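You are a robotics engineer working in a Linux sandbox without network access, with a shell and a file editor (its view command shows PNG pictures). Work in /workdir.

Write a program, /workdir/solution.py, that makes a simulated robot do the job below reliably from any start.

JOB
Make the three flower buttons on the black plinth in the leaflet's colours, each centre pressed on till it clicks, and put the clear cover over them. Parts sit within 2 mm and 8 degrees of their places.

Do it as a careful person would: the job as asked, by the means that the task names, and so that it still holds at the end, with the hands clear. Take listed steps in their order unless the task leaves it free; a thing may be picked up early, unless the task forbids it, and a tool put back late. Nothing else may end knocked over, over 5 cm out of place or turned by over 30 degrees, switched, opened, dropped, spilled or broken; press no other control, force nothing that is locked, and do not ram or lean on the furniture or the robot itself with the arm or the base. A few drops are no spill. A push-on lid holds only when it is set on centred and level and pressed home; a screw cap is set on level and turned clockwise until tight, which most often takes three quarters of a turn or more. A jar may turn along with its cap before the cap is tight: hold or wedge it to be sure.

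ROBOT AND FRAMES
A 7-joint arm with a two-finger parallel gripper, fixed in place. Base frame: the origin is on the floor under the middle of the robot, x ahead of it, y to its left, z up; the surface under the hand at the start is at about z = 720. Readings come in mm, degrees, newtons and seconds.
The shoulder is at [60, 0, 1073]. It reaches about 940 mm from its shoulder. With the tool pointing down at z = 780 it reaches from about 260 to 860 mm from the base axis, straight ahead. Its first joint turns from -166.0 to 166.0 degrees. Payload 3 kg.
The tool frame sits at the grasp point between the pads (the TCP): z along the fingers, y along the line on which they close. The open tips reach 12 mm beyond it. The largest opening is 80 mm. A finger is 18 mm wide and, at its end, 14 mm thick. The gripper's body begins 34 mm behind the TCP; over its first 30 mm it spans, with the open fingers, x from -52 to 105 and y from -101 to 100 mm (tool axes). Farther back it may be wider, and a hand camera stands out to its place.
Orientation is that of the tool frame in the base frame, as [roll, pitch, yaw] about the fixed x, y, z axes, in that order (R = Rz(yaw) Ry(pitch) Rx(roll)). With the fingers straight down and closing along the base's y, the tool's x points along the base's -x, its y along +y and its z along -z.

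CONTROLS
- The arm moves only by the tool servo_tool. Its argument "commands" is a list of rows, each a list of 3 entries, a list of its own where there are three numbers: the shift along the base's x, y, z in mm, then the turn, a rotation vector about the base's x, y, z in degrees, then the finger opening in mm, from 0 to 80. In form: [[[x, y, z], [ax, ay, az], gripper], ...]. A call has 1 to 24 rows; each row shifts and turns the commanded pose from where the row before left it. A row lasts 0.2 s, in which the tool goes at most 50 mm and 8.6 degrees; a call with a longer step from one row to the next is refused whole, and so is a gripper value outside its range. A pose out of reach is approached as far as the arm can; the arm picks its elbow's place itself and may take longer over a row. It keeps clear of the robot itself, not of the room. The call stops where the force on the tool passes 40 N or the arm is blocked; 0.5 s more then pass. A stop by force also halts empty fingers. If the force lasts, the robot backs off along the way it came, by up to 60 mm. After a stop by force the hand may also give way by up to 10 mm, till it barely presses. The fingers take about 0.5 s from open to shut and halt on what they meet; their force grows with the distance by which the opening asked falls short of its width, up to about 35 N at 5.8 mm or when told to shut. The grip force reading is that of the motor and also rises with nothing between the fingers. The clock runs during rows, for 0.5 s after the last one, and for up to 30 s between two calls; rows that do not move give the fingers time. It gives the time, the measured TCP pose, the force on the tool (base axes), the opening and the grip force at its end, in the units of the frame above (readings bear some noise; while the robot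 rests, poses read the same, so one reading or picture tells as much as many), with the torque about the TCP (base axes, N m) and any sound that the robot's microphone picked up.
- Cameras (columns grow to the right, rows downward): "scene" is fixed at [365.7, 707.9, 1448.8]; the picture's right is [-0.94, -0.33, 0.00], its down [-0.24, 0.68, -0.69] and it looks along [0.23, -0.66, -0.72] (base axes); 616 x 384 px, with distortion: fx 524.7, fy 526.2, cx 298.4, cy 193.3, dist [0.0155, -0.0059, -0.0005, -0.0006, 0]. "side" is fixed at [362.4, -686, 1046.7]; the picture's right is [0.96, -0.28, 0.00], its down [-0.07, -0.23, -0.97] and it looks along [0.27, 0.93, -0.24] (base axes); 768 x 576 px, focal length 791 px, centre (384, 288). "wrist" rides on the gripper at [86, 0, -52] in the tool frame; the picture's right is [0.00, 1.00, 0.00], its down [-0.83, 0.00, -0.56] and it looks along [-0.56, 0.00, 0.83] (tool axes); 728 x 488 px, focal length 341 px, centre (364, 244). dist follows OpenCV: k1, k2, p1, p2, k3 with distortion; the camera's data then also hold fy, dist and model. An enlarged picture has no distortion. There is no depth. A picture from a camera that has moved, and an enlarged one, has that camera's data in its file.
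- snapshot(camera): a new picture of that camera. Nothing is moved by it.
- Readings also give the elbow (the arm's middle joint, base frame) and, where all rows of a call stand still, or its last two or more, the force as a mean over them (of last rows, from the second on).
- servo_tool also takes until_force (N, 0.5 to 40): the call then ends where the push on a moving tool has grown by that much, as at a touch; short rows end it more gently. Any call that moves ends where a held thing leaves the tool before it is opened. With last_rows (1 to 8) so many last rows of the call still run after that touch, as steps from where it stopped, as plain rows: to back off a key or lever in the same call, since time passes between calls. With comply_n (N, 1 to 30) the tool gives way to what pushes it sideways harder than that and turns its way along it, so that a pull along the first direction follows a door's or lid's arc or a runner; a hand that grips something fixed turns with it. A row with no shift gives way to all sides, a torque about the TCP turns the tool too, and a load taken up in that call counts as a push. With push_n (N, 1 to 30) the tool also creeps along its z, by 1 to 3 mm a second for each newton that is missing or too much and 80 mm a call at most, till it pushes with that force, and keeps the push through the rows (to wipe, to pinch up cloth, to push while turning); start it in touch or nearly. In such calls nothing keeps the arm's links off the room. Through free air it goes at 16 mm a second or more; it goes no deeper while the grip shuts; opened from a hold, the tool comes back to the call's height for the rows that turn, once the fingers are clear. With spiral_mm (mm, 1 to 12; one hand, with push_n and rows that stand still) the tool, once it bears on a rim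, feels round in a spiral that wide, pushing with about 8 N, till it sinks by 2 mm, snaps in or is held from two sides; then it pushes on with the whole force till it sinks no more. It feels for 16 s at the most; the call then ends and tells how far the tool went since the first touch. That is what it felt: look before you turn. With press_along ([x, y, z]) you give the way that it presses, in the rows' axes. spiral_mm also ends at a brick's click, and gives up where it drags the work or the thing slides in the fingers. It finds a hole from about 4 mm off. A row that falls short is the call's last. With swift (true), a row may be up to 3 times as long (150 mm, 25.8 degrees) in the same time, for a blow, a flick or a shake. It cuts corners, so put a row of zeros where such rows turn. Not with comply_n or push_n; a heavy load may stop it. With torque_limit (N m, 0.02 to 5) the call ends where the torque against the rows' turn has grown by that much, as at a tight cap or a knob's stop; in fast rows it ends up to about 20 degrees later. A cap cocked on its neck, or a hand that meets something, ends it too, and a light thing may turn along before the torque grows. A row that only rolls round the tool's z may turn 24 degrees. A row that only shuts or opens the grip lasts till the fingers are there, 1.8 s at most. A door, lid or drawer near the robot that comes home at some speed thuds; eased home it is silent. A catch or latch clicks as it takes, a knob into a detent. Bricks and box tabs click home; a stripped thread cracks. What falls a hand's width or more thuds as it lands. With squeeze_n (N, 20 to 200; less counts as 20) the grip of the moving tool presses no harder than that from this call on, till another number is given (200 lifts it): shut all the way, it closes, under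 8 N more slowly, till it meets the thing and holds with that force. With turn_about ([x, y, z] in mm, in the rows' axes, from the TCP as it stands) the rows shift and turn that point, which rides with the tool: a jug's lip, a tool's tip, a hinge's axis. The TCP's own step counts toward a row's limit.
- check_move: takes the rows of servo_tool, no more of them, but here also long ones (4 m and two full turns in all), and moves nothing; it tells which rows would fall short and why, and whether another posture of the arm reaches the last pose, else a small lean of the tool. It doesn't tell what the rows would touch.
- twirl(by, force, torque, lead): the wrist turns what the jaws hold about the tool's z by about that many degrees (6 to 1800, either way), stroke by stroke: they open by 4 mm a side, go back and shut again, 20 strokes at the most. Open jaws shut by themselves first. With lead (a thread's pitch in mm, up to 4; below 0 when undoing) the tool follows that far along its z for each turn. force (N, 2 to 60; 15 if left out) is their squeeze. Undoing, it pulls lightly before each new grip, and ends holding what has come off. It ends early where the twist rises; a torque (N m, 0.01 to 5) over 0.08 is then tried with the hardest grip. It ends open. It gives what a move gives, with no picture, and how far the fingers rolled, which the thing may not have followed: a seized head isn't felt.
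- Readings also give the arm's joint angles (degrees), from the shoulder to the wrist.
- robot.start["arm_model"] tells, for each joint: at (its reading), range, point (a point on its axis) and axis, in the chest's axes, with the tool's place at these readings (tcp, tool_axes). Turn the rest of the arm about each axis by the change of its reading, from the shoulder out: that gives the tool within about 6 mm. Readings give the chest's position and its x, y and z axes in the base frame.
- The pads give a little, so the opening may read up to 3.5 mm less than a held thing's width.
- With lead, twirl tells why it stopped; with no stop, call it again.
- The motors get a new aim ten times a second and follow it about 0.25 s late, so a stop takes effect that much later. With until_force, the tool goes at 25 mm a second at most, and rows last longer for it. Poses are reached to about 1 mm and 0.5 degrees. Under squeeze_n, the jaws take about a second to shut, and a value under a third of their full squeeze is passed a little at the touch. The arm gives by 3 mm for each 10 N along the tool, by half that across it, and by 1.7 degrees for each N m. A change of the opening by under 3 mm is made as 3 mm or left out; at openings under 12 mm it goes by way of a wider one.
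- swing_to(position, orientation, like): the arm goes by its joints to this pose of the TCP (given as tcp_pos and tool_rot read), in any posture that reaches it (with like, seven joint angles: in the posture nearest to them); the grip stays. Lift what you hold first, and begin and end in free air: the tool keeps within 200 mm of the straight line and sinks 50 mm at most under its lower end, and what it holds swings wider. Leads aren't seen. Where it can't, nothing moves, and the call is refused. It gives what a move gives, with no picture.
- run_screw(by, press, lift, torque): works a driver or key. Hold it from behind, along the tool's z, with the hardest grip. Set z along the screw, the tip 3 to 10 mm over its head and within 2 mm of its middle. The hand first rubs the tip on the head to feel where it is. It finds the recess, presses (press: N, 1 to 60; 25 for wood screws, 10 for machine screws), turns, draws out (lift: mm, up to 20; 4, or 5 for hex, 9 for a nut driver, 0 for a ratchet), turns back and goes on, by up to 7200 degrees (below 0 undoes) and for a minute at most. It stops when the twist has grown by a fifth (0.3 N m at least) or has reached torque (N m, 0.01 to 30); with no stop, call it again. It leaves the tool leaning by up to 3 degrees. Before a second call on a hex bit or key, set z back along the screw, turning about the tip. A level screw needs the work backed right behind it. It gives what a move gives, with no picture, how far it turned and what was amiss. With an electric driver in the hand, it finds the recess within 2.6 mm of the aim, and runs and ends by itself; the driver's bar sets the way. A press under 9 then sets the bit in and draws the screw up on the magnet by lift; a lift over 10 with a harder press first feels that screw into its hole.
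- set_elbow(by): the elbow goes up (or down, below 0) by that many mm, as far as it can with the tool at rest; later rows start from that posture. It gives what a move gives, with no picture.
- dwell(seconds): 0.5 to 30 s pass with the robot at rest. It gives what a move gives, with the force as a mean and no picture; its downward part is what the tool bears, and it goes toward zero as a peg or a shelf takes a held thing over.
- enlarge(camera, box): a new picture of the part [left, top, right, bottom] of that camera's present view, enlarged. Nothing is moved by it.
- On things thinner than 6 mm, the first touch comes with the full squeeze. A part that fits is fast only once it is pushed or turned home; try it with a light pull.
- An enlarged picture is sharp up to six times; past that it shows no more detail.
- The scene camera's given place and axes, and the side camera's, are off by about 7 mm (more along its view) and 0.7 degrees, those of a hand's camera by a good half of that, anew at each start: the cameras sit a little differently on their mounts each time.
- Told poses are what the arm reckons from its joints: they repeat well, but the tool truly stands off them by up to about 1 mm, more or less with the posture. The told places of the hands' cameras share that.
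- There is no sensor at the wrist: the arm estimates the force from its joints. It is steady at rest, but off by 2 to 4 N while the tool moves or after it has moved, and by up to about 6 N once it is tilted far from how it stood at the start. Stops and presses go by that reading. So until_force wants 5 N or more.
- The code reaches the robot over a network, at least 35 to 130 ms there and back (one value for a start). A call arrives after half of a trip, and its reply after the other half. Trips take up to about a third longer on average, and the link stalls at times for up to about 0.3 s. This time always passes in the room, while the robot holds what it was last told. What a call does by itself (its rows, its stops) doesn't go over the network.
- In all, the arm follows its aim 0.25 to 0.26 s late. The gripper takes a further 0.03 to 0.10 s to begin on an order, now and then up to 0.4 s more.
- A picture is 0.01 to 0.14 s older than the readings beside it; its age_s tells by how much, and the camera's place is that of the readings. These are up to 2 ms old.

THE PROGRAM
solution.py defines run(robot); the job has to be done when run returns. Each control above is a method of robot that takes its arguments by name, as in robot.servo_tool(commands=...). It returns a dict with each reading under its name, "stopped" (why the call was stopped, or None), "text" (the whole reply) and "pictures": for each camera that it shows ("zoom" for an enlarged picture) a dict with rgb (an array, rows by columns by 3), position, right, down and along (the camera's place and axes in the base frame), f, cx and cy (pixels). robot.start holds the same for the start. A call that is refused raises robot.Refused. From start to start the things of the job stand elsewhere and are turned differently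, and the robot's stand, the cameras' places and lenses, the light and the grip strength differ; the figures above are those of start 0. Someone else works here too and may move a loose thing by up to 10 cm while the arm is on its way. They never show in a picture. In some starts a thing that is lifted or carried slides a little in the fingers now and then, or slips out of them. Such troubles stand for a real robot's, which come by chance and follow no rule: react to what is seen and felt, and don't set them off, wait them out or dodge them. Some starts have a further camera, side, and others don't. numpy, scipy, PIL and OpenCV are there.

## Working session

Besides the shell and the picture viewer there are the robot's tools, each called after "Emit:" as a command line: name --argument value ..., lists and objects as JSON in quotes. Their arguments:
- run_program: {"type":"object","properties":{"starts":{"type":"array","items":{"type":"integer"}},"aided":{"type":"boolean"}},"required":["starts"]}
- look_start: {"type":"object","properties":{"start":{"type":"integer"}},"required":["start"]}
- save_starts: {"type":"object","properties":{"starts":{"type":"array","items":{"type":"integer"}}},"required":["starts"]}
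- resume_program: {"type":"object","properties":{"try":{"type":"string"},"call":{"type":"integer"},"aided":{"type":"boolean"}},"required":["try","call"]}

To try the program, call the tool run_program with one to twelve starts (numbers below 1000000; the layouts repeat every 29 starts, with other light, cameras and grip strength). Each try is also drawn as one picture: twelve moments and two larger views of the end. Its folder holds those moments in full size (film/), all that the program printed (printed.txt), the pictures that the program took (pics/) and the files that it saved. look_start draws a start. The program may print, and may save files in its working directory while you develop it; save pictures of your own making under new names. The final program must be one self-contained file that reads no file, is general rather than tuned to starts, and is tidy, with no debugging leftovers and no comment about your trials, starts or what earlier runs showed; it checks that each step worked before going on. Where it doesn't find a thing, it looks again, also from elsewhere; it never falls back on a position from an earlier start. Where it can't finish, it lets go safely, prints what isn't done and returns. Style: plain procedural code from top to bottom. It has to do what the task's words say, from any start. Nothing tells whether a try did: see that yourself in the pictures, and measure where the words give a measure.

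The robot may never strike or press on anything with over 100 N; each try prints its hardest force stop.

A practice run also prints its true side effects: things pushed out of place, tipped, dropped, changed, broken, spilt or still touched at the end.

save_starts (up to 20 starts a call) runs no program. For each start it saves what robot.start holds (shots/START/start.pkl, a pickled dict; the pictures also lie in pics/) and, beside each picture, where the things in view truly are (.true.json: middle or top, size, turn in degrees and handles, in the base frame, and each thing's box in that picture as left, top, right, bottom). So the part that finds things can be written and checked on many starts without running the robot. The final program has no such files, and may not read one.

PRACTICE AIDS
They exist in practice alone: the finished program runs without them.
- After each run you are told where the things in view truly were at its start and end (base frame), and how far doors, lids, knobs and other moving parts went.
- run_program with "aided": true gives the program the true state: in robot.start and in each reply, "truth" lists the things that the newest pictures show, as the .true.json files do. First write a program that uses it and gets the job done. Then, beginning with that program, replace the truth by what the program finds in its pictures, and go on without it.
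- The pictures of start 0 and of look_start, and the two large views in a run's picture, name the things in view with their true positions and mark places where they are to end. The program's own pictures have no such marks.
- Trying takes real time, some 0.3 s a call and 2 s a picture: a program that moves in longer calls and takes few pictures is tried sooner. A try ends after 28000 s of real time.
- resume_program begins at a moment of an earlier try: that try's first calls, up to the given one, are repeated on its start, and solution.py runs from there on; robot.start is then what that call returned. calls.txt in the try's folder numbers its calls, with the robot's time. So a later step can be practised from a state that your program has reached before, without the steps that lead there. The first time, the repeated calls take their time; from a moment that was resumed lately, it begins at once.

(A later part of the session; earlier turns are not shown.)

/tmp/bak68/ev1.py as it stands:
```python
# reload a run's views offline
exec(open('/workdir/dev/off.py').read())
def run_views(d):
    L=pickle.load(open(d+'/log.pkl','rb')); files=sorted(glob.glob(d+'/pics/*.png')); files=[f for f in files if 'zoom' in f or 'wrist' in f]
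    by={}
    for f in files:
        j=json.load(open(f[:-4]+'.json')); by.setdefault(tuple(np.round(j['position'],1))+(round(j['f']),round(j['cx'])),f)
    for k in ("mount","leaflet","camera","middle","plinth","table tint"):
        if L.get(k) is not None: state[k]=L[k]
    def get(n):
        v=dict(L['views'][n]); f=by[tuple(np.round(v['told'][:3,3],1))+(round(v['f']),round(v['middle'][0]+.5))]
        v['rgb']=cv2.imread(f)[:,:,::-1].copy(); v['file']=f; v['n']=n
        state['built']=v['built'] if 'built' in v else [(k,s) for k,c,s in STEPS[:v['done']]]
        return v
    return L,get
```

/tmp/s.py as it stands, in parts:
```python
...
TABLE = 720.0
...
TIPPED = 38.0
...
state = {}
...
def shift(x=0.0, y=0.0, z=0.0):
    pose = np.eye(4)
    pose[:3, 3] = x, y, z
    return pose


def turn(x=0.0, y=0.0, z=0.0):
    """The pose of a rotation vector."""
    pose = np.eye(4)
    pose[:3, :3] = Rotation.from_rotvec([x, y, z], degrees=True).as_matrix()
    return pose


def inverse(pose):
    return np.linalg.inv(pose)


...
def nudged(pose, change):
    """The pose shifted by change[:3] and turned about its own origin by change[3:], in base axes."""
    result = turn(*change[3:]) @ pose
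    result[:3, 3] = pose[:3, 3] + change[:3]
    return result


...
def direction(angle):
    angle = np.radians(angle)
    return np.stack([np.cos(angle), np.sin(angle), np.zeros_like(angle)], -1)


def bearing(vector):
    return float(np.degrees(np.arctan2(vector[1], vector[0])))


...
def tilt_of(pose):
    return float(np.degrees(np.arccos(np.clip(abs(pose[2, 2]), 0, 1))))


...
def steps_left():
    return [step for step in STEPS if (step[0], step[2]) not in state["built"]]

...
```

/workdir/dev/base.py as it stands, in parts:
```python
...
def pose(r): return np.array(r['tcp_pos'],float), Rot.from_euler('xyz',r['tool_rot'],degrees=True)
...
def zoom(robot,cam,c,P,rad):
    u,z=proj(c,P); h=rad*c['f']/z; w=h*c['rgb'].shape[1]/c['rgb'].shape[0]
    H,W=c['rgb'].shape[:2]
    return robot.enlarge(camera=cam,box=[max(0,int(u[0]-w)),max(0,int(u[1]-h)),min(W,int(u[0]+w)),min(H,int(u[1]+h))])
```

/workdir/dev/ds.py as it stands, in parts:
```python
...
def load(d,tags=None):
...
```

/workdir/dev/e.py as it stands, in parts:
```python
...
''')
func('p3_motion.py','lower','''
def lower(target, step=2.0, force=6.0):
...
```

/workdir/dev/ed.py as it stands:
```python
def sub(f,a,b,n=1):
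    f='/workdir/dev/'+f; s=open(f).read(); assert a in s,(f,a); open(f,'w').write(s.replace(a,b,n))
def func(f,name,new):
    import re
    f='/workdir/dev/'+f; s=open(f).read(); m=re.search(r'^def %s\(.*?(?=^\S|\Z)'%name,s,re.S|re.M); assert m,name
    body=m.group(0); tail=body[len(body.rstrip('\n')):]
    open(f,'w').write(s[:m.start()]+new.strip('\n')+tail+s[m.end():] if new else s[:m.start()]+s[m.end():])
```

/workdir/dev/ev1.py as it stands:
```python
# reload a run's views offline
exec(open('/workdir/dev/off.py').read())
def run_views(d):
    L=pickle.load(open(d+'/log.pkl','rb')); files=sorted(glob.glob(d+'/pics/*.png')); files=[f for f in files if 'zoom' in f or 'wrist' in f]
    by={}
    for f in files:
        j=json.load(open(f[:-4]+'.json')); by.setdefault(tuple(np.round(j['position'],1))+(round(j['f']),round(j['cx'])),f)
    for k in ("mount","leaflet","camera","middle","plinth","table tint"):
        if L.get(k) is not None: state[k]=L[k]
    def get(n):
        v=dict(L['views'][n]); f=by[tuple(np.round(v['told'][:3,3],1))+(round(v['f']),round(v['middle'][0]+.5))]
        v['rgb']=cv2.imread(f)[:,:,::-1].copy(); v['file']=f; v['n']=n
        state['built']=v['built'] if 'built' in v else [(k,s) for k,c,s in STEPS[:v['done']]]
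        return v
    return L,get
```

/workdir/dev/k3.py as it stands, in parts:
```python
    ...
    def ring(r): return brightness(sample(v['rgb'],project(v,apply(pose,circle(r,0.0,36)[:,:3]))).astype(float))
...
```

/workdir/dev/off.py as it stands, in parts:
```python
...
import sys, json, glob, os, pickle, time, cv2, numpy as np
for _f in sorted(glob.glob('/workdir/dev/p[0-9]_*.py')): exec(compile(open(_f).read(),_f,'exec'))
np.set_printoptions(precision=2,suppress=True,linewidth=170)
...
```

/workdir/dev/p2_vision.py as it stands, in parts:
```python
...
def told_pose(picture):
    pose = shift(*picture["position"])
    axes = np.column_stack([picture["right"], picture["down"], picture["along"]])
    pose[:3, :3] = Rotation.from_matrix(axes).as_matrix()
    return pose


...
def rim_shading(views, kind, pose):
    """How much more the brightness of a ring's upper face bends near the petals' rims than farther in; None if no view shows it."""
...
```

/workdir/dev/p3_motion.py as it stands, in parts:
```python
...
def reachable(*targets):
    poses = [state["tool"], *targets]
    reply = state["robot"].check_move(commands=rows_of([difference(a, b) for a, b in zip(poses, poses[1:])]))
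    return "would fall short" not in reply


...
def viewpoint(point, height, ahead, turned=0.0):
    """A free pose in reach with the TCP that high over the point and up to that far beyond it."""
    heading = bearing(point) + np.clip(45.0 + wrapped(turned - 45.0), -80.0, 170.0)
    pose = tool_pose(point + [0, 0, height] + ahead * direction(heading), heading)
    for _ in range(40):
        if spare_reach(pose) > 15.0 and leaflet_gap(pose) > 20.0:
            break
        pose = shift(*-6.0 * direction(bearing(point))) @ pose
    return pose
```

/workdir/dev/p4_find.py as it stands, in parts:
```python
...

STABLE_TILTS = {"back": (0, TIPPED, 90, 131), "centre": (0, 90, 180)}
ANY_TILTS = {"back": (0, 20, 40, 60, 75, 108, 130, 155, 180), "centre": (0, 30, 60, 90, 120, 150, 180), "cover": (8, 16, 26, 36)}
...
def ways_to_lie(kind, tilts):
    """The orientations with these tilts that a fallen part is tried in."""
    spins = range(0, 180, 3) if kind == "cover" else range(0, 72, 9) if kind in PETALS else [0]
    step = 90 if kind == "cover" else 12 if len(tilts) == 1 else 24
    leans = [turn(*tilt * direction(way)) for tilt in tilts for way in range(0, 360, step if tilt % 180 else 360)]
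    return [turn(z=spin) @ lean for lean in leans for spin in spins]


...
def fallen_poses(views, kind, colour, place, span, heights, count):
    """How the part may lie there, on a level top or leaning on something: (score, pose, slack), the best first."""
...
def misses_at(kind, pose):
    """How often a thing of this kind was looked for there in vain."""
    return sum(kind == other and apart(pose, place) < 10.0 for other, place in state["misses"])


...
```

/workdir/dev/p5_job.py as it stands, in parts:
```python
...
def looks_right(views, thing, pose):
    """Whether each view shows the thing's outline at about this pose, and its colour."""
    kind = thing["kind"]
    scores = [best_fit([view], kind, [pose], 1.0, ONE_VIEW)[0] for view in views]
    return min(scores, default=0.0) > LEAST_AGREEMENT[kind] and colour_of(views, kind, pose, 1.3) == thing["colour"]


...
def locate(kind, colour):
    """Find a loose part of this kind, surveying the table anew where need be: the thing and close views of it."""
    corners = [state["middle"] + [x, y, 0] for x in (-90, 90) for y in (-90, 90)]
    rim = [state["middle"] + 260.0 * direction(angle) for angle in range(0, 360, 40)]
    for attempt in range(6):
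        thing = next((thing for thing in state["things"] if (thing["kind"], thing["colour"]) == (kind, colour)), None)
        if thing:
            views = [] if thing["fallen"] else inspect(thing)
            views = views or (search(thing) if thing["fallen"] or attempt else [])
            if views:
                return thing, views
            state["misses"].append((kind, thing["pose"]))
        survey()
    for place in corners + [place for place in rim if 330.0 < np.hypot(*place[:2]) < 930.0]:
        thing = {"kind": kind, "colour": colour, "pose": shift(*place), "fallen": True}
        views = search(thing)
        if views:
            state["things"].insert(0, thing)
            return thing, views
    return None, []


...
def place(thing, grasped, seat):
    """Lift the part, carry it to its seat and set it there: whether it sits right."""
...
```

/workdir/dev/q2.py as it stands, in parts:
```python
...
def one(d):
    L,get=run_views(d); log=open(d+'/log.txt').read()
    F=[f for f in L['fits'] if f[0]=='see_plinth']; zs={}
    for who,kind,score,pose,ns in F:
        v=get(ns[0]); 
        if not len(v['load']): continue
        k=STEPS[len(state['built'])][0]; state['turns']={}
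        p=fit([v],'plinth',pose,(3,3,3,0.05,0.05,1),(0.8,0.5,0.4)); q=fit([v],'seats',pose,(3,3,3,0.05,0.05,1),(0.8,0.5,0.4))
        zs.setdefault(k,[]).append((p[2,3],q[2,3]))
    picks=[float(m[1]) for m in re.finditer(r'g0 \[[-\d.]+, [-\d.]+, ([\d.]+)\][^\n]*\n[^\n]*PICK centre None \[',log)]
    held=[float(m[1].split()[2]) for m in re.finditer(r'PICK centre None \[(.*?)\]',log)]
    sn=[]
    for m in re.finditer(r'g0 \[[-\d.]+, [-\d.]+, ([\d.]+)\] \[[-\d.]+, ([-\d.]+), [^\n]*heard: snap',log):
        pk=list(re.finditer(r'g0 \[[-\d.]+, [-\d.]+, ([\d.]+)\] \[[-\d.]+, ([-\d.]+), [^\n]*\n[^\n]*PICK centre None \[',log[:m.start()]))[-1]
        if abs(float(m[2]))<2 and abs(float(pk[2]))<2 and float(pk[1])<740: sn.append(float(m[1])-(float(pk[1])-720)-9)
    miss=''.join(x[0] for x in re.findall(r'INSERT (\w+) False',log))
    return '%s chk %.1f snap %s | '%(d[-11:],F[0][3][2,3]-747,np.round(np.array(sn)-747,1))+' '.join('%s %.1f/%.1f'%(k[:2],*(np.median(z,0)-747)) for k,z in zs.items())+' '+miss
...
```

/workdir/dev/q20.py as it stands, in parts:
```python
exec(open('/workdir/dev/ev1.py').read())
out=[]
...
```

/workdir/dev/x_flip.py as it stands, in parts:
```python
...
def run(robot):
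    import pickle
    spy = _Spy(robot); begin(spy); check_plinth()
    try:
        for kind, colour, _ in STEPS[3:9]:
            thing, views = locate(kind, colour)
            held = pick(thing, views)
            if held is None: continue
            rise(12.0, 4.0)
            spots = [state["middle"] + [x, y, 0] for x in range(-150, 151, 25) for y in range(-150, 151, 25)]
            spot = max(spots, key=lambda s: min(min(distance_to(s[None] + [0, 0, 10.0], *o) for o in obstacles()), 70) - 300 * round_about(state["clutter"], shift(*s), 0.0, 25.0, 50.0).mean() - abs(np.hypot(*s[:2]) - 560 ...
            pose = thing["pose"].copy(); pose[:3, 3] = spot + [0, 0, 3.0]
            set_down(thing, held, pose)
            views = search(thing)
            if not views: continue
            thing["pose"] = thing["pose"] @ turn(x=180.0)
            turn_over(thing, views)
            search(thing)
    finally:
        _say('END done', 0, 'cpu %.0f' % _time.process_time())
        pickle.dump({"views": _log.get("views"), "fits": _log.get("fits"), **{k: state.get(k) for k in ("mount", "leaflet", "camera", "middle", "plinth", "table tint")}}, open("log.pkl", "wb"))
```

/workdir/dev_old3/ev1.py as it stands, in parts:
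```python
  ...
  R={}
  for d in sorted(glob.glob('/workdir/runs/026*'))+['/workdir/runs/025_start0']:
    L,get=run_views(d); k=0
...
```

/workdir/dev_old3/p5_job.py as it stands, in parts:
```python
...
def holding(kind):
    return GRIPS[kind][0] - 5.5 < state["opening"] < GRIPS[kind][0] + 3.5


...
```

```bash
cd /workdir/dev; cat > u1.py <<'E'
exec(open('/workdir/dev/ev1.py').read())
import re
cases=[('076_start177',218,[615,107,731],142),('076_start184',200,[714,160,731],142),('074_start177',329,[617,108,731],142),('074_start177',413,[617,108,731],142),
('074_start177',481,[552,211,730],38),('074_start177',444,[579,207,730],131),('073_start172',42,[550,-109,730],38),('073_start172',180,[665,50,730],38),('073_start173',65,[694,150,730],38),
('075_start182',557,[533,97,729],131),('075_start182',589,[528,88,729],38),('075_start182',525,[796,172,731],180),('045_start74',143,[536,-144,728],38),('045_start74',110,[703,-93,745],131)]
for run,n,pl,true in cases:
    try:
        L,get=run_views('/workdir/runs/'+run); ns=sorted(k for k in L['views'] if n-4<=k<=n); vs=[get(k) for k in ns]
    except Exception as e: print(run,'ERR',repr(e)); continue
    pl=np.array(pl,float); out=[]
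    for tilts in ((0,TIPPED,90,131),(0,TIPPED,90,131,142)):
        STABLE_TILTS['back']=tilts
        r=fallen_poses(vs,'back',None,pl,14.0,pl[2]+np.arange(-12.0,12.1),2)
        seen=[]; 
        for s,p,_ in r:
            if all(abs(tilt_of(p)-t)>5 for _,t in seen): seen.append((s,tilt_of(p)))
        out.append(' '.join('%d:%.2f'%(t,s) for s,t in seen[:3])+' ok=%d'%looks_right(vs,{'kind':'back','colour':None},r[0][1]))
    print(run,n,true,len(vs),'|',' | '.join(out))
E
python3 u1.py
```

```text
076_start177 218 142 3 | 34:0.65 48:0.47 0:0.34 ok=1 | 37:0.82 48:0.47 0:0.34 ok=1
076_start184 200 142 3 | 37:0.49 48:0.45 0:0.39 ok=0 | 38:0.58 48:0.45 0:0.39 ok=1
074_start177 329 142 3 | 33:0.62 49:0.48 0:0.43 ok=1 | 37:0.84 49:0.48 0:0.43 ok=1
074_start177 413 142 3 | 38:0.58 31:0.57 48:0.47 ok=0 | 37:0.85 31:0.57 48:0.47 ok=1
074_start177 481 38 3 | 37:0.75 48:0.40 0:0.35 ok=1 | 37:0.75 48:0.40 0:0.35 ok=1
074_start177 444 131 3 | 48:0.80 38:0.49 0:0.27 ok=1 | 48:0.80 38:0.49 0:0.27 ok=1
073_start172 42 38 3 | 37:0.77 48:0.31 0:0.29 ok=1 | 37:0.77 48:0.31 0:0.29 ok=1
073_start172 180 38 3 | 37:0.87 48:0.36 0:0.31 ok=1 | 37:0.87 48:0.36 0:0.31 ok=1
073_start173 65 38 3 | 37:0.54 0:0.32 48:0.27 ok=1 | 37:0.54 0:0.32 48:0.27 ok=1
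075_start182 557 131 3 | 48:0.79 38:0.45 0:0.30 ok=1 | 48:0.79 38:0.45 0:0.30 ok=1
075_start182 589 38 3 | 37:0.88 48:0.34 0:0.33 ok=1 | 37:0.88 48:0.34 0:0.33 ok=1
075_start182 525 180 3 | 0:0.78 37:0.51 48:0.41 ok=1 | 0:0.78 37:0.51 48:0.41 ok=1
045_start74 143 38 3 | 38:0.72 0:0.35 89:0.23 ok=1 | 38:0.72 0:0.35 89:0.23 ok=1
045_start74 110 131 3 | 48:0.64 38:0.36 0:0.27 ok=1 | 48:0.64 37:0.37 0:0.27 ok=1
```

```bash
cd /workdir/dev; sed -i 's/^import re$/import re\ntilt_of=lambda p: np.degrees(np.arccos(np.clip(p[2,2],-1,1)))/' u1.py; grep -n "tilt_of" p4_find.py p2_vision.py; python3 u1.py
```

```text
076_start177 218 142 3 | 145:0.65 37:0.51 131:0.47 ok=1 | 142:0.82 37:0.51 131:0.47 ok=1
076_start184 200 142 3 | 37:0.49 131:0.45 0:0.39 ok=0 | 141:0.58 37:0.49 131:0.45 ok=1
074_start177 329 142 3 | 146:0.62 37:0.58 130:0.48 ok=1 | 142:0.84 37:0.58 130:0.48 ok=1
074_start177 413 142 3 | 38:0.58 148:0.57 131:0.47 ok=0 | 142:0.85 38:0.58 148:0.57 ok=1
074_start177 481 38 3 | 37:0.75 131:0.40 0:0.35 ok=1 | 37:0.75 131:0.40 142:0.40 ok=1
074_start177 444 131 3 | 131:0.80 38:0.49 0:0.27 ok=1 | 131:0.80 38:0.49 141:0.46 ok=1
073_start172 42 38 3 | 37:0.77 131:0.31 0:0.29 ok=1 | 37:0.77 142:0.44 131:0.31 ok=1
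073_start172 180 38 3 | 37:0.87 131:0.36 0:0.31 ok=1 | 37:0.87 142:0.39 131:0.36 ok=1
073_start173 65 38 3 | 37:0.54 0:0.32 131:0.27 ok=1 | 37:0.54 141:0.34 0:0.32 ok=1
075_start182 557 131 3 | 131:0.79 38:0.45 0:0.30 ok=1 | 131:0.79 38:0.45 141:0.42 ok=1
075_start182 589 38 3 | 37:0.88 131:0.34 0:0.33 ok=1 | 37:0.88 131:0.34 0:0.33 ok=1
075_start182 525 180 3 | 179:0.78 0:0.73 37:0.51 ok=1 | 179:0.78 0:0.73 37:0.51 ok=1
045_start74 143 38 3 | 38:0.72 0:0.35 90:0.23 ok=1 | 38:0.72 0:0.35 90:0.23 ok=1
045_start74 110 131 3 | 131:0.64 38:0.36 0:0.27 ok=1 | 131:0.64 142:0.37 38:0.36 ok=1
```

```bash
cd /workdir/dev; sed -n '/^def edge_misses/,$p' p2_vision.py; sed -n 1,167p p1_geom.py
```

```text
def edge_misses(view, pose, edges):
    points, pixels, normals, scale, _ = edges
    return ((project(view, apply(pose, points)) - pixels) * normals).sum(1) / scale


def fit(views, kind, pose, slack, reaches=(1.5, 0.8, 0.5, 0.4), prior=None):
    """The pose at which the outline lies on the edges. The slack says how far it may be from the prior."""
    prior = pose if prior is None else prior
    slack = np.array(slack, float)
    for reach in reaches:
        edges = [find_edges(view, kind, pose, reach) for view in views]
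        weights = np.concatenate([e[4] for e in edges])
        for _ in range(4):
            trials = [pose] + [nudged(pose, 0.01 * row) for row in np.eye(6)]
            misses = np.array([np.concatenate([edge_misses(v, trial, e) for v, e in zip(views, edges)]) for trial in trials])
            slopes = (misses[1:] - misses[0]) / 0.01
            trust = weights / (1 + (misses[0] / (0.3 * reach)) ** 2) ** 2 / 0.3 ** 2
            normal = (slopes * trust) @ slopes.T + np.diag(slack ** -2)
            pull = (slopes * trust) @ misses[0] + difference(prior, pose) / slack ** 2
            pose = nudged(pose, -np.linalg.solve(normal, pull))
    return pose


def best_fit(views, kind, guesses, span, slack):
    """Try each guess within the span and fit the most promising ones: (agreement, pose)."""
    step = {"centre": 0.25, "bare centre": 0.25, "back": 0.4, "post": 0.2, "fingers": 1.0}.get(kind, 0.5)
    reaches = (min(3.0 * step, 1.5), min(1.6 * step, 0.8), 0.5, 0.4)
    ranked = sorted((best_shift(views, kind, guess, span, step) for guess in guesses), key=lambda pair: -pair[0])
    poses = [fit(views, kind, pose, slack, reaches) for _, pose in ranked[:3]]
    return max(((agreement(views, kind, pose), pose) for pose in poses), key=lambda pair: pair[0])


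# ---------------------------------------------------------------- how the hand camera sits on its mount

def matched_rays(views):
    """Features that two views share: rows of both views' numbers and both rays in the cameras' axes."""
    sift = cv2.SIFT_create(contrastThreshold=0.012, enable_precise_upscale=True)
    found = [sift.detectAndCompute(cv2.cvtColor(view["rgb"], cv2.COLOR_RGB2GRAY), None) for view in views]
    rays = [[(*((spot.pt - view["middle"]) / view["f"]), 1.0) for spot in spots] for view, (spots, _) in zip(views, found)]
    rows = []
    for a, b in combinations([index for index in range(len(views)) if len(rays[index]) > 1], 2):
        for best, second in cv2.BFMatcher().knnMatch(found[a][1], found[b][1], k=2):
            if best.distance < 0.8 * second.distance:
                rows.append((a, b, *rays[a][best.queryIdx], *rays[b][best.trainIdx]))
    return np.reshape(rows, (-1, 8))


def triangulate(views, matches, mount):
    """Per match: the point, by how much its two rays miss each other, and whether they cross well."""
    poses = np.array([view["told"] @ mount for view in views])
    a, b = poses[matches[:, 0].astype(int)], poses[matches[:, 1].astype(int)]
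    ray_a, ray_b = (unit(np.einsum("nij,nj->ni", p[:, :3, :3], r)) for p, r in ((a, matches[:, 2:5]), (b, matches[:, 5:])))
    normal, base = np.cross(ray_a, ray_b), b[:, :3, 3] - a[:, :3, 3]
    square = (normal ** 2).sum(1) + 1e-9
    far_a, far_b = ((np.cross(base, ray) * normal).sum(1) / square for ray in (ray_b, ray_a))
    sound = (np.minimum(far_a, far_b) > 150.0) & (np.minimum(far_a, far_b) < 800.0) & (square > 0.02)
    return a[:, :3, 3] + far_a[:, None] * ray_a, (unit(normal) * base).sum(1), sound


def solve_mount(views, matches):
    """The camera's error on its mount, and how sure it is: the turn from shared features, the shift from the fingers."""
    _, misses, sound = triangulate(views, matches, np.eye(4))
    matches = matches[sound & (abs(misses) < 15.0)]
    place, spread, error = np.zeros(3), 4.0, np.zeros(6)
    own = [{**view, "pose": np.eye(4)} for view in views]
    for span in (15.0, 2.0):
        def residuals(values):
            return np.r_[triangulate(views, matches, mount_pose(values))[1], 0.5 * (values[:3] - place) / spread, values[3:]]

        error = least_squares(residuals, error, loss="cauchy", f_scale=0.7).x
        tool = inverse(state["camera"] @ mount_pose(np.r_[place, error[3:]]))
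        guesses = [shift(z=z) @ tool for z in np.arange(-1.6, 1.61, 0.08) * span]
        score, tool = best_fit(own, "fingers", guesses, span, (9, 9, 9, 0.01, 0.01, 0.01))
        place, spread = inverse(tool @ state["camera"])[:3, 3], 0.1
    return mount_pose(np.r_[place, error[3:]]), score


"""Make three flower buttons on the plinth as the leaflet shows and put the clear cover over them.

Lengths are in mm and angles in degrees. A pose is a 4 x 4 matrix into the base frame.
"""
import re
from itertools import combinations, product

import cv2
import numpy as np
from scipy import fft
from scipy.ndimage import distance_transform_edt, gaussian_filter1d
from scipy.optimize import least_squares
from scipy.spatial.transform import Rotation

TABLE = 720.0

# The leaflet's steps in their order: kind of part, colour and seat.
STEPS = ([("back", None, seat) for seat in range(3)]
         + [("large", colour, seat) for seat, colour in enumerate(("orange", "pink", "green"))]
         + [("small", colour, seat) for seat, colour in enumerate(("white", "yellow", "red"))]
         + [("centre", None, seat) for seat in range(3)] + [("cover", None, 1)])

# The plinth's frame: origin in the mouth of the middle hole, x along the row, the label on the -y side.
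PLINTH_TOP = 27.0
SEATS = (-55.0, 0.0, 55.0)
STEP = (83.5, 24.5, 6.0)
BASE = (100.0, 40.0)
HOLE_RADIUS = 5.6

# A back's origin is the middle of its disc's upper face, a ring's its middle (a petal along x),
# a centre's the middle of its underside and the cover's the middle of its top.
DISC_RADIUS, POST_RADIUS, POST_HEIGHT, BACK_FOOT = 12.0, 3.5, 11.0, 9.0
DISC_PROFILE, SHANK_PROFILE = ((12.0, 0.0), (12.0, -2.0), (11.0, -3.0)), ((4.8, -3.0), (4.8, -7.5), (3.3, -9.0))
POST_PROFILE = ((3.5, 0.0), (3.5, 9.3), (2.5, 11.0))
TIPPED = 38.0
IVORY = (0.006, 0.035)
HUES = {"large": {"orange": 45.0, "pink": -25.0, "green": 160.0}, "small": {"yellow": 80.0, "red": 0.0}}
PETALS = {"large": (12.35, 8.65), "small": (8.9, 6.1)}
RING_ON_PEG = 22.2
CENTRE_PROFILE = ((7.5, 0.0), (7.5, 6.0), (7.3, 7.24), (6.74, 8.35), (5.85, 9.24), (4.74, 9.8), (3.5, 10.0))
SOCKET_RADIUS = 4.4
COVER, ROUNDING, WALL = (87.5, 28.5, 34.0), 2.5, 3.0
LEAFLET_LEAN, LEAFLET_HALF = 30.0, 210

# The height of each part's origin over the plinth's when it is seated.
SEATED = {"back": 3.0, "large": 4.5, "small": 7.5, "centre": 9.0, "cover": 28.0}

# Per kind its solids: half length and half width (no width where it is round), bottom and top.
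SOLIDS = {"back": [(DISC_RADIUS, 0, -2, 0), (POST_RADIUS, 0, 0, POST_HEIGHT), (4.8, 0, -BACK_FOOT, -2)],
          "large": [(21, 0, -1.5, 1.5)], "small": [(15, 0, -1.5, 1.5)], "centre": [(7.5, 0, 0, 10)],
          "cover": [(COVER[0], COVER[1], -COVER[2], 0)],
          "plinth": [(BASE[0], BASE[1], -PLINTH_TOP, -STEP[2]), (STEP[0], STEP[1], -STEP[2], 0)]}

TIP = 12.0
FINGER_EDGES = (((9, 40, -5.9), (9, 48, -5.9)), ((9, 40, 9), (9, 54, 9)), ((9, 49.2, -6), (9, 49.2, 9)),
                ((9, 54.15, -6), (9, 54.15, 9)), ((-9, 40, -6), (-9, 47.5, -6)), ((9, 39.9, -6), (2.5, 39.9, -6)),
                ((-2.5, 39.9, -6), (-9, 39.9, -6)), ((9, 55.6, -6), (9, 66.6, -22)), ((9, 48, -6), (9, 58.5, -22)))
SHOULDER = np.array([60.0, 0.0, 1073.0])

state = {}


# ---------------------------------------------------------------- geometry

def shift(x=0.0, y=0.0, z=0.0):
    pose = np.eye(4)
    pose[:3, 3] = x, y, z
    return pose


def turn(x=0.0, y=0.0, z=0.0):
    """The pose of a rotation vector."""
    pose = np.eye(4)
    pose[:3, :3] = Rotation.from_rotvec([x, y, z], degrees=True).as_matrix()
    return pose


def inverse(pose):
    return np.linalg.inv(pose)


def apply(pose, points):
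    return np.asarray(points, float) @ pose[:3, :3].T + pose[:3, 3]


def nudged(pose, change):
    """The pose shifted by change[:3] and turned about its own origin by change[3:], in base axes."""
    result = turn(*change[3:]) @ pose
    result[:3, 3] = pose[:3, 3] + change[:3]
    return result


def difference(start, end):
    """The change that nudges one pose into another."""
    rotation = Rotation.from_matrix(end[:3, :3] @ start[:3, :3].T).as_rotvec(degrees=True)
    return np.r_[end[:3, 3] - start[:3, 3], rotation]


def direction(angle):
    angle = np.radians(angle)
    return np.stack([np.cos(angle), np.sin(angle), np.zeros_like(angle)], -1)


def bearing(vector):
    return float(np.degrees(np.arctan2(vector[1], vector[0])))


def wrapped(angle, period=360.0):
    return (angle + period / 2) % period - period / 2


def unit(vectors):
    return vectors / (np.linalg.norm(vectors, axis=-1, keepdims=True) + 1e-12)


def apart(a, b):
    """The level distance between two poses."""
    return float(np.linalg.norm(a[:2, 3] - b[:2, 3]))


def tilt_of(pose):
    return float(np.degrees(np.arccos(np.clip(abs(pose[2, 2]), 0, 1))))


def lean_onto(axis):
    """The rotation vector that takes the vertical onto this axis."""
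    normal = np.cross([0.0, 0.0, 1.0], axis)
    return unit(normal) * np.degrees(np.arctan2(np.linalg.norm(normal), axis[2]))


def tool_pose(place, heading, lean=(0.0, 0.0, 0.0)):
    """Fingers down with the hand camera looking toward the heading, then leant."""
    return shift(*place) @ turn(*lean) @ turn(z=heading) @ turn(y=180.0)


def tool_angles(pose):
    """Heading and lean of a tool pose, the heading counted within the wrist's range."""
    lean = lean_onto(-pose[:3, 2])
    heading = bearing(-(turn(*-lean) @ pose)[:3, 0])
    middle = bearing(pose[:3, 3]) + 45.0
    return middle + wrapped(heading - middle), lean


def at_height(pose, z):
    return shift(z=z - pose[2, 3]) @ pose


def box_points(low, high, spacing):
    """Points on the faces of a box."""
    axes = [np.linspace(a, b, int(np.ceil((b - a) / spacing)) + 1) for a, b in zip(low, high)]
    points = np.stack(np.meshgrid(*axes), -1).reshape(-1, 3)
    return points[(np.isclose(points, low) | np.isclose(points, high)).any(1)]


def corners_of(kind):
    """Points that enclose a thing, in its own frame."""
    return np.vstack([box_points((-x, -y, bottom), (x, y, top), 1000.0) if y else x * direction(np.arange(0.0, 360.0, 30.0)) + [0, 0, z]
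                      for x, y, bottom, top in SOLIDS[kind] for z in (bottom, top)])


def proper_pose(kind, seat):
    return state["plinth"] @ shift(SEATS[seat], 0.0, SEATED[kind]) @ turn(z=36.0 if kind == "small" else 0.0)


def steps_left():
    return [step for step in STEPS if (step[0], step[2]) not in state["built"]]
```

```bash
cd /workdir/dev; python3 - <<'E'
exec(open('ed.py').read())
sub('p4_find.py', '''STABLE_TILTS = {"back": (0, TIPPED, 90, 131), "centre": (0, 90, 180)}''', '''# A back rests upright, tipped, on its side, upside down on the table or upside down with its post in a ring.
STABLE_TILTS = {"back": (0, TIPPED, 90, 131, 142), "centre": (0, 90, 180)}''')
sub('p2_vision.py', '''    prior = pose if prior is None else prior
    slack = np.array(slack, float)
''', '''    if not views:
        return pose
    prior = pose if prior is None else prior
    slack = np.array(slack, float)
''')
sub('p3_motion.py', '''        pose = shift(*-6.0 * direction(bearing(point))) @ pose
    return pose
''', '''        pose = shift(*-6.0 * direction(bearing(point))) @ pose
    return shift(*max(330.0 - np.hypot(*pose[:2, 3]), 0.0) * direction(bearing(pose[:3, 3]))) @ pose
''')
E
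sed -n 1,/^def\ sample/p p2_vision.py; sed -n 1,200p debug.py | head -70; grep -h "PICK" ../runs/06[67]*/log.txt | wc -l; python3 - <<'E'
import glob,json,numpy as np
r=[]
for f in glob.glob('/workdir/shots/*/pics/*scene.true.json')+glob.glob('/workdir/shots/*/*scene*.true.json'):
    d=json.load(open(f)); L=d if isinstance(d,list) else d.get('things',d)
    for t in L:
        if any(k in t['name'] for k in ('button','ring','cover','plinth')): r.append(np.hypot(*(t.get('middle') or t.get('top'))[:2]))
print(len(r), np.percentile(r,[0,1,5,50,95,100]))
E
```

```text
# ---------------------------------------------------------------- pictures

def told_pose(picture):
    pose = shift(*picture["position"])
    axes = np.column_stack([picture["right"], picture["down"], picture["along"]])
    pose[:3, :3] = Rotation.from_matrix(axes).as_matrix()
    return pose


def mount_pose(error):
    return shift(*error[:3]) @ turn(*error[3:])


def hand_view(picture):
    """A picture of the hand camera, with the camera's true pose and the fingers that stand in it."""
    told = told_pose(picture)
    return {"rgb": np.ascontiguousarray(picture["rgb"]), "told": told, "pose": told @ state["mount"],
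            "f": picture["f"], "middle": np.array([picture["cx"], picture["cy"]]) - 0.5,
            "tool": told @ inverse(state["camera"]), "opening": state["opening"], "load": state["load"]}


def from_tool(view):
    """The same view with the tool frame in place of the base frame."""
    return {**view, "pose": inverse(view["tool"]) @ view["pose"], "tool": np.eye(4)}


def project(view, points):
    local = (np.asarray(points, float) - view["pose"][:3, 3]) @ view["pose"][:3, :3]
    return view["middle"] + view["f"] * local[..., :2] / np.maximum(local[..., 2:], 1.0)


def pixels_per_mm(view, point):
    return view["f"] / max((point - view["pose"][:3, 3]) @ view["pose"][:3, 2], 1.0)


def sample(image, pixels):


# ======== development logging
import time as _time, sys as _sys
np.set_printoptions(precision=2, suppress=True, linewidth=200)
_log = {"calls": 0, "ims": [], "t": 0}
def _show(p): return None if p is None else '%s yaw %.1f tilt %.1f' % (p[:3, 3], bearing(p[:3, 0]), np.degrees(np.arccos(np.clip(p[2, 2], -1, 1))))
def _say(*a):
    with open("log.txt", "a") as f: print('[%d %.0fs]' % (_log["calls"], _log["t"]), *a, file=f)
class _Spy:
    def __init__(s, r): s._r = r; s.start = r.start; s.Refused = r.Refused
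    def __getattr__(s, n):
        def f(**k):
            out = getattr(s._r, n)(**k); _log["calls"] += 1; _log["t"] = out.get("t", _log["t"]) if isinstance(out, dict) else _log["t"]
            if isinstance(out, dict) and out.get("truth"): _log.setdefault("truths", []).append((_log["calls"], out["truth"]))
            if n == "servo_tool":
                lines = [l for l in out["text"].split("\n") if l.split(":")[0] not in ("t","tcp_pos","tool_rot","ft_force","moment","opening","finger_force","joint angles","elbow","chest position","chest axes","mean force") and not l.startswith("joints allow")]
                _say('   servo', len(k["commands"]), {a: b for a, b in k.items() if a != "commands"} or '', 'g%.0f' % k["commands"][-1][2], out["tcp_pos"], out["tool_rot"], 'F', out["ft_force"], 'o', out["opening"], 'J', [round(j) for j in out["joint angles"]], *['!! ' + l for l in lines])
            if n in ("swing_to", "check_move", "set_elbow"): _say('   ' + n, out.get("tcp_pos"), out.get("joint angles"), out["text"][:100] if n == "check_move" else out["stopped"])
            return out
        return f
def _wrap(name, after):
    inner = globals()[name]
    def f(*a, **k):
        out = inner(*a, **k); after(out, *a, **k); return out
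    globals()[name] = f
def _caller():
    for depth in range(3, 8):
        who = _sys._getframe(depth).f_code.co_name
        if who[0] != "<" and who not in ("f", "seated_fit"): return who
def _drawn(who, score, views, kind, pose):
    _say('agree', who, kind, '%.2f' % score, _show(pose), '| tool', _show(inverse(views[-1]["tool"]) @ pose), 'pic', views[-1].get("n"))
    _log.setdefault("fits", []).append((who, kind, score, pose, [v.get("n") for v in views]))
    im = views[-1]["rgb"].copy()
    for u in visible_outline(views[-1], kind, pose)[1]: cv2.circle(im, tuple(np.round(u * 16).astype(int).tolist()), 26, (0, 255, 0), -1, cv2.LINE_AA, 4)
    im = cv2.resize(im, (485, 325), interpolation=cv2.INTER_AREA)
    cv2.putText(im, '%d %s %s %.2f' % (_log["calls"], who, kind, score), (3, 34), 0, 0.5, (255, 255, 0), 1)
    cv2.imwrite('fit_%04d_%d_%s_%s.jpg' % (_log["calls"], len(_log["ims"]), who, kind.replace(" ", "")), im[:, :, ::-1]); _log["ims"].append(0)
def _agreed(out, views, kind, pose):
    who = _caller()
    if views and who in ("see_plinth", "check_plinth", "draw_nearer") and len(views) == 1: _drawn(who, out, views, kind, pose)
def _fitted(out, views, kind, *a):
    who = _caller()
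    if views and who in ("see_held", "sits_right", "looks_right", "grasp", "see_seat"): _drawn(who, out[0], views, kind, out[1])
def _viewed(out, picture):
    out["n"] = _log["calls"]
    _log.setdefault("views", {})[_log["calls"]] = {**{k: out[k] for k in ("told", "pose", "f", "middle", "tool", "opening", "load")}, "built": list(state["built"])}
def _surveyed(out, *a):
    _say('SURVEY plinth', _show(state.get("plinth")), state["plinth checked"], [(t["kind"][0] + (t["colour"] or "")[:1], *np.round(t["pose"][:2, 3]).astype(int).tolist()) for t in state["things"]])
    im = np.hstack([state["colours"].astype(np.uint8), np.uint8(state["clutter"][..., None] * [255, 255, 255])])
    for t in state["things"] + [{"kind": "plinth", "colour": "", "pose": state["plinth"]}]:
        c = np.int32(t["pose"][:2, 3] - state["corner"]).tolist(); cv2.circle(im, c, 24, (0, 255, 0), 1); cv2.putText(im, t["kind"] + (t["colour"] or ""), (c[0] + 24, c[1]), 0, 0.4, (255, 255, 0), 1)
    cv2.imwrite('map_%04d.jpg' % _log["calls"], im[:, :, ::-1])
def _planned(out, t):
    if out is None: return _say('plan', t["kind"], None)
    tool, opening = grasp_pose(t, *out), sum(GRIPS[t["kind"]][:2])
    _say('plan', t["kind"], _show(t["pose"]), np.array(out), 'gap %.1f reach %.1f clutter %.1f' % (clearance(tool, opening, t["pose"]), spare_reach(tool), clutter_cost(tool, opening, t)))
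def _truth(kind, colour, near):
    r = state["robot"]._r
    if not r.start.get("truth"): return
    T = r.snapshot(camera="scene").get("truth", []) + r.snapshot(camera="wrist").get("truth", [])
    key = {"back": "button back", "centre": "button centre", "cover": "cover"}.get(kind, str(colour) + " petal")
    T = sorted((t for t in T if key in t["name"]), key=lambda t: np.linalg.norm(np.array(t["centre"]) - near))
    return [(t["centre"], t.get("yaw"), t.get("tilt")) for t in T[:1]]
_note = note
def note(reply):
    had = holding(); out = _note(reply)
    if had and not holding(): _say('NOTE LOST', steps_left()[:1], state["dropped"])
    return out
_wrap("agreement", _agreed)
213Traceback (most recent call last):
  File "<stdin>", line 6, in <module>
TypeError: 'NoneType' object is not subscriptable
```

```bash
cd /workdir/dev; sed -i 's/if 330.0 < np.hypot(\*place\[:2\]) < 930.0/if 400.0 < np.hypot(*place[:2]) < 930.0/' p5_job.py; grep -n "400.0 <" p5_job.py; cat > fuzz.py <<'E'
# offline crash test: a fake robot with random stops, losses, blind looks and random verdicts
import sys, glob, pickle, json, time, traceback, warnings
warnings.simplefilter('error', RuntimeWarning)
for _f in sorted(glob.glob('/workdir/dev/p[0-9]_*.py')): exec(compile(open(_f).read(),_f,'exec'))
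seed=int(sys.argv[1]); rng=np.random.default_rng(seed)
START=pickle.load(open('/workdir/shots/%d/start.pkl'%(seed%29),'rb'))
PICS=[cv2.resize(cv2.imread(f)[:,:,::-1],(182,122)) for f in sorted(glob.glob('/workdir/runs/075_start183/pics/*zoom.png'))[:60]]
BIG=[cv2.imread(f)[:,:,::-1].copy() for f in sorted(glob.glob('/workdir/runs/075_start183/pics/*wrist.png'))[:7]]
class Enough(BaseException): pass
class Fake:
    class Refused(Exception): pass
    def __init__(s):
        s.start=START; s.tool=shift(*START['tcp_pos']); s.tool[:3,:3]=Rotation.from_euler('xyz',START['tool_rot'],degrees=True).as_matrix()
        s.cam=inverse(s.tool)@told_pose(START['pictures']['wrist']); s.o=80.0; s.n=0; s.t0=time.time()
    def reply(s,stopped=None,text=''):
        s.n+=1
        if time.time()-s.t0>float(sys.argv[2]): raise Enough
        return {'tcp_pos':s.tool[:3,3].tolist(),'tool_rot':Rotation.from_matrix(s.tool[:3,:3]).as_euler('xyz',degrees=True).tolist(),'opening':s.o,'ft_force':[0,0,rng.choice([0,15,30])],
                'joint angles':[bearing(s.tool[:3,3]),0,0,130,0,rng.choice([50]*30+[0]),0],'stopped':stopped,'text':text}
    def servo_tool(s,commands,**k):
        assert 1<=len(commands)<=24
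        json.dumps(commands,allow_nan=False)
        for a,b,g in commands:
            assert np.linalg.norm(a)<=50.0 and np.linalg.norm(b)<=8.6 and 0<=g<=80,(a,b,g)
            if rng.random()<P/12: return s.reply(rng.choice(['force','force','the held thing left the tool']))
            s.tool=nudged(s.tool,np.r_[a,b])
            s.o=g if g>0 else state.get('width',0.0)*(rng.random()>P/6)
        return s.reply(None,rng.choice(['']*6+['heard: snap']*2+['heard: pop']*(rng.random()<P)) if ('small',2) in state['built'] else '')
    def check_move(s,commands):
        json.dumps(commands,allow_nan=False); return {'would fall short':1} if rng.random()<0.2 else {}
    def swing_to(s,position,orientation,like):
        if rng.random()<0.3: raise s.Refused('no')
        s.tool=shift(*position); s.tool[:3,:3]=Rotation.from_euler('xyz',orientation,degrees=True).as_matrix(); return s.reply()
    def pic(s,rgb,f,cx,cy):
        c=s.tool@s.cam; return {'rgb':rgb,'position':c[:3,3],'right':c[:3,0],'down':c[:3,1],'along':c[:3,2],'f':f,'cx':cx,'cy':cy}
    def snapshot(s,camera):
        w=START['pictures']['wrist']; im=BIG[rng.integers(7)] if rng.random()>0.1*P*10*(seed%5==0) else np.full_like(BIG[0],90)
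        return {**s.reply(),'pictures':{'wrist':s.pic(im,w['f'],w['cx'],w['cy'])}}
    def enlarge(s,camera,box):
        w=START['pictures']['wrist']; H,W=w['rgb'].shape[:2]; assert 0<=box[0]<box[2]<=W and 0<=box[1]<box[3]<=H,box
        k=182/(box[2]-box[0]); return {**s.reply(),'pictures':{'zoom':s.pic(PICS[rng.integers(len(PICS))],w['f']*k,(w['cx']-box[0])*k,(w['cy']-box[1])*k)}}
P=[0.02,0.06,0.15][seed%3]
_look,_agree,_colour,_scan,_survey,_fit=look,agreement,colour_of,scan,survey,fit
def look(p,m): return [] if rng.random()<P else _look(p,m)
def agreement(v,k,p): _agree(v,k,p); return 0.0 if not v else 0.1 if rng.random()<P else 0.7+0.2*rng.random()
def fit(v,k,p,*a): out=_fit(v,k,p,*a); assert np.isfinite(out).all(); return out if rng.random()<P else p
_bs=best_shift
def best_shift(v,k,p,span,step): return rng.random(),(_bs(v,k,p,span,step)[1] if rng.random()<0.02 else p)
def colour_of(v,k,p,inset=3.0):
    out=_colour(v,k,p,inset); f=sys._getframe(1)
    while f and 'colour' not in f.f_locals and 'thing' not in f.f_locals: f=f.f_back
    return out if f is None or rng.random()<P else f.f_locals['thing']['colour'] if 'thing' in f.f_locals else f.f_locals['colour']
def scan(v,k,place,span,h,tilts):
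    if rng.random()<0.01 or not v: return _scan(v,k,place,span,h,tilts[:1])
    w=ways_to_lie(k,tilts); return [shift(*place[:2]+rng.uniform(-span,span,2)*0.5,rng.choice(h[:6]))@w[rng.integers(len(w))] for _ in range(rng.integers(0,2)+(tilts==[0]))]
def rocked(v,p): return rng.random(),p
def survey(views=None):
    if views or rng.random()<0.05: _survey(views)
    state['things']=[t for t in state['things'] if t['fallen'] and not misses_at(t['kind'],t['pose'])]
    for k,c,s in steps_left()[holding():]:
        z={'back':9,'centre':0,'cover':34}.get(k,22.2)
        if rng.random()>P: state['things'].append({'kind':k,'colour':c,'fallen':False,'pose':shift(*rng.uniform(470,900)*direction(bearing(state['middle'])+rng.uniform(-25,25))+[0,0,TABLE+z])@turn(z=rng.uniform(0,360))})
_ls=label_side
def label_side(v,p): _ls(v,p); return 0.3
_sf=seated_fit
def seated_fit(v,k,g): s,p=_sf(v,k,g); return s,(p if rng.random()<P else g)
r=Fake()
try: run(r); print(seed,'ended',len(state['built']),r.n)
except Enough: print(seed,'time',len(state['built']),r.n)
except Exception: print(seed,'CRASH',r.n,traceback.format_exc()[-700:])
E
(for s in 1 2 3 4 5 6; do OMP_NUM_THREADS=1 python3 fuzz.py $s 80 | grep -v "Not done"; done > /tmp/f1.txt 2>&1 &) ; for s in 7 8 9 10 11 12; do OMP_NUM_THREADS=1 python3 fuzz.py $s 80 | grep -v "Not done"; done > /tmp/f2.txt 2>&1; sleep 20; cat /tmp/f1.txt /tmp/f2.txt
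```

```text
89:    for place in corners + [place for place in rim if 400.0 < np.hypot(*place[:2]) < 930.0]:
1 CRASH 203          ~~~^^^
  File "/workdir/dev/p5_job.py", line 730, in run
    build()
    ~~~~~^^
  File "/workdir/dev/p5_job.py", line 707, in build
    if not add_part(kind, colour, seat):
           ~~~~~~~~^^^^^^^^^^^^^^^^^^^^
  File "/workdir/dev/p5_job.py", line 625, in add_part
    held = take(thing, views)
  File "/workdir/dev/p5_job.py", line 609, in take
    turn_over(thing, views)
    ~~~~~~~~~^^^^^^^^^^^^^^
  File "/workdir/dev/p5_job.py", line 387, in turn_over
    slants = np.degrees(np.arccos(np.minimum(upward, 0.75 if kind in PETALS else 0.96)))
                        ~~~~~~~~~^^^^^^^^^^^^^^^^^^^^^^^^^^^^^^^^^^^^^^^^^^^^^^^^^^^^^^
RuntimeWarning: invalid value encountered in arccos

2 ended 1 391
3 CRASH 353          ~~~^^^
  File "/workdir/dev/p5_job.py", line 730, in run
    build()
    ~~~~~^^
  File "/workdir/dev/p5_job.py", line 707, in build
    if not add_part(kind, colour, seat):
           ~~~~~~~~^^^^^^^^^^^^^^^^^^^^
  File "/workdir/dev/p5_job.py", line 625, in add_part
    held = take(thing, views)
  File "/workdir/dev/p5_job.py", line 609, in take
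    turn_over(thing, views)
    ~~~~~~~~~^^^^^^^^^^^^^^
  File "/workdir/dev/p5_job.py", line 387, in turn_over
    slants = np.degrees(np.arccos(np.minimum(upward, 0.75 if kind in PETALS else 0.96)))
                        ~~~~~~~~~^^^^^^^^^^^^^^^^^^^^^^^^^^^^^^^^^^^^^^^^^^^^^^^^^^^^^^
RuntimeWarning: invalid value encountered in arccos

4 CRASH 306          ~~~^^^
  File "/workdir/dev/p5_job.py", line 730, in run
    build()
    ~~~~~^^
  File "/workdir/dev/p5_job.py", line 707, in build
    if not add_part(kind, colour, seat):
           ~~~~~~~~^^^^^^^^^^^^^^^^^^^^
  File "/workdir/dev/p5_job.py", line 625, in add_part
    held = take(thing, views)
  File "/workdir/dev/p5_job.py", line 609, in take
    turn_over(thing, views)
    ~~~~~~~~~^^^^^^^^^^^^^^
  File "/workdir/dev/p5_job.py", line 387, in turn_over
    slants = np.degrees(np.arccos(np.minimum(upward, 0.75 if kind in PETALS else 0.96)))
                        ~~~~~~~~~^^^^^^^^^^^^^^^^^^^^^^^^^^^^^^^^^^^^^^^^^^^^^^^^^^^^^^
RuntimeWarning: invalid value encountered in arccos

5 ended 0 377
6 CRASH 198          ~~~^^^
  File "/workdir/dev/p5_job.py", line 730, in run
    build()
    ~~~~~^^
  File "/workdir/dev/p5_job.py", line 707, in build
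    if not add_part(kind, colour, seat):
           ~~~~~~~~^^^^^^^^^^^^^^^^^^^^
  File "/workdir/dev/p5_job.py", line 625, in add_part
    held = take(thing, views)
  File "/workdir/dev/p5_job.py", line 609, in take
    turn_over(thing, views)
    ~~~~~~~~~^^^^^^^^^^^^^^
  File "/workdir/dev/p5_job.py", line 387, in turn_over
    slants = np.degrees(np.arccos(np.minimum(upward, 0.75 if kind in PETALS else 0.96)))
                        ~~~~~~~~~^^^^^^^^^^^^^^^^^^^^^^^^^^^^^^^^^^^^^^^^^^^^^^^^^^^^^^
RuntimeWarning: invalid value encountered in arccos

7 CRASH 349          ~~~^^^
  File "/workdir/dev/p5_job.py", line 730, in run
    build()
    ~~~~~^^
  File "/workdir/dev/p5_job.py", line 707, in build
    if not add_part(kind, colour, seat):
           ~~~~~~~~^^^^^^^^^^^^^^^^^^^^
  File "/workdir/dev/p5_job.py", line 625, in add_part
    held = take(thing, views)
  File "/workdir/dev/p5_job.py", line 609, in take
    turn_over(thing, views)
    ~~~~~~~~~^^^^^^^^^^^^^^
  File "/workdir/dev/p5_job.py", line 387, in turn_over
    slants = np.degrees(np.arccos(np.minimum(upward, 0.75 if kind in PETALS else 0.96)))
                        ~~~~~~~~~^^^^^^^^^^^^^^^^^^^^^^^^^^^^^^^^^^^^^^^^^^^^^^^^^^^^^^
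RuntimeWarning: invalid value encountered in arccos

8 CRASH 502          ~~~^^^
  File "/workdir/dev/p5_job.py", line 730, in run
    build()
    ~~~~~^^
  File "/workdir/dev/p5_job.py", line 707, in build
    if not add_part(kind, colour, seat):
           ~~~~~~~~^^^^^^^^^^^^^^^^^^^^
  File "/workdir/dev/p5_job.py", line 625, in add_part
    held = take(thing, views)
  File "/workdir/dev/p5_job.py", line 609, in take
    turn_over(thing, views)
    ~~~~~~~~~^^^^^^^^^^^^^^
  File "/workdir/dev/p5_job.py", line 387, in turn_over
    slants = np.degrees(np.arccos(np.minimum(upward, 0.75 if kind in PETALS else 0.96)))
                        ~~~~~~~~~^^^^^^^^^^^^^^^^^^^^^^^^^^^^^^^^^^^^^^^^^^^^^^^^^^^^^^
RuntimeWarning: invalid value encountered in arccos

9 CRASH 190          ~~~^^^
  File "/workdir/dev/p5_job.py", line 730, in run
    build()
    ~~~~~^^
  File "/workdir/dev/p5_job.py", line 707, in build
    if not add_part(kind, colour, seat):
           ~~~~~~~~^^^^^^^^^^^^^^^^^^^^
  File "/workdir/dev/p5_job.py", line 625, in add_part
    held = take(thing, views)
  File "/workdir/dev/p5_job.py", line 609, in take
    turn_over(thing, views)
    ~~~~~~~~~^^^^^^^^^^^^^^
  File "/workdir/dev/p5_job.py", line 387, in turn_over
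    slants = np.degrees(np.arccos(np.minimum(upward, 0.75 if kind in PETALS else 0.96)))
                        ~~~~~~~~~^^^^^^^^^^^^^^^^^^^^^^^^^^^^^^^^^^^^^^^^^^^^^^^^^^^^^^
RuntimeWarning: invalid value encountered in arccos

10 CRASH 170          ~~~^^^
  File "/workdir/dev/p5_job.py", line 730, in run
    build()
    ~~~~~^^
  File "/workdir/dev/p5_job.py", line 707, in build
    if not add_part(kind, colour, seat):
           ~~~~~~~~^^^^^^^^^^^^^^^^^^^^
  File "/workdir/dev/p5_job.py", line 625, in add_part
    held = take(thing, views)
  File "/workdir/dev/p5_job.py", line 609, in take
    turn_over(thing, views)
    ~~~~~~~~~^^^^^^^^^^^^^^
  File "/workdir/dev/p5_job.py", line 387, in turn_over
    slants = np.degrees(np.arccos(np.minimum(upward, 0.75 if kind in PETALS else 0.96)))
                        ~~~~~~~~~^^^^^^^^^^^^^^^^^^^^^^^^^^^^^^^^^^^^^^^^^^^^^^^^^^^^^^
RuntimeWarning: invalid value encountered in arccos

11 time 1 463
12 CRASH 211          ~~~^^^
  File "/workdir/dev/p5_job.py", line 730, in run
    build()
    ~~~~~^^
  File "/workdir/dev/p5_job.py", line 707, in build
    if not add_part(kind, colour, seat):
           ~~~~~~~~^^^^^^^^^^^^^^^^^^^^
  File "/workdir/dev/p5_job.py", line 625, in add_part
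    held = take(thing, views)
  File "/workdir/dev/p5_job.py", line 609, in take
    turn_over(thing, views)
    ~~~~~~~~~^^^^^^^^^^^^^^
  File "/workdir/dev/p5_job.py", line 387, in turn_over
    slants = np.degrees(np.arccos(np.minimum(upward, 0.75 if kind in PETALS else 0.96)))
                        ~~~~~~~~~^^^^^^^^^^^^^^^^^^^^^^^^^^^^^^^^^^^^^^^^^^^^^^^^^^^^^^
RuntimeWarning: invalid value encountered in arccos
```

```bash
cd /workdir/dev; sed -i 's/np.arccos(np.minimum(upward, 0.75 if kind in PETALS else 0.96))/np.arccos(np.clip(upward, -1.0, 0.75 if kind in PETALS else 0.96))/' p5_job.py
python3 - <<'E'
s=open('fuzz.py').read()
s=s.replace("traceback.format_exc()[-700:])","' | '.join('%s:%d'%(f.name,f.lineno) for f in traceback.extract_tb(sys.exc_info()[2])[-5:]),repr(sys.exc_info()[1])[:200])")
s=s.replace("P=[0.02,0.06,0.15][seed%3]","P=[0.005,0.02,0.06][seed%3]")
s=s.replace("    w=ways_to_lie(k,tilts); return","    if tilts!=[0] and rng.random()<0.8: return []\n    w=ways_to_lie(k,tilts); return")
s=s.replace("def rocked","def rim_shading(v,k,p): return None if rng.random()<0.1 else 0.0 if rng.random()<0.2 else 0.05\ndef rocked")
s=s.replace("('small',2) in state['built']","('small',2) in state.get('built',[])")
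open('fuzz.py','w').write(s)
E
(for s in 1 2 3 4 5 6; do OMP_NUM_THREADS=1 python3 fuzz.py $s 80 | grep -v "Not done"; done > /tmp/f1.txt 2>&1 &) ; for s in 7 8 9 10 11 12; do OMP_NUM_THREADS=1 python3 fuzz.py $s 80 | grep -v "Not done"; done > /tmp/f2.txt 2>&1; sleep 30; cat /tmp/f1.txt /tmp/f2.txt
```

```text
1 ended 13 420
2 ended 12 1295
3 ended 13 352
4 ended 13 420
5 ended 13 913
6 ended 3 115
7 ended 13 328
8 ended 13 548
9 ended 13 389
10 ended 13 417
11 ended 13 785
12 ended 13 311
```

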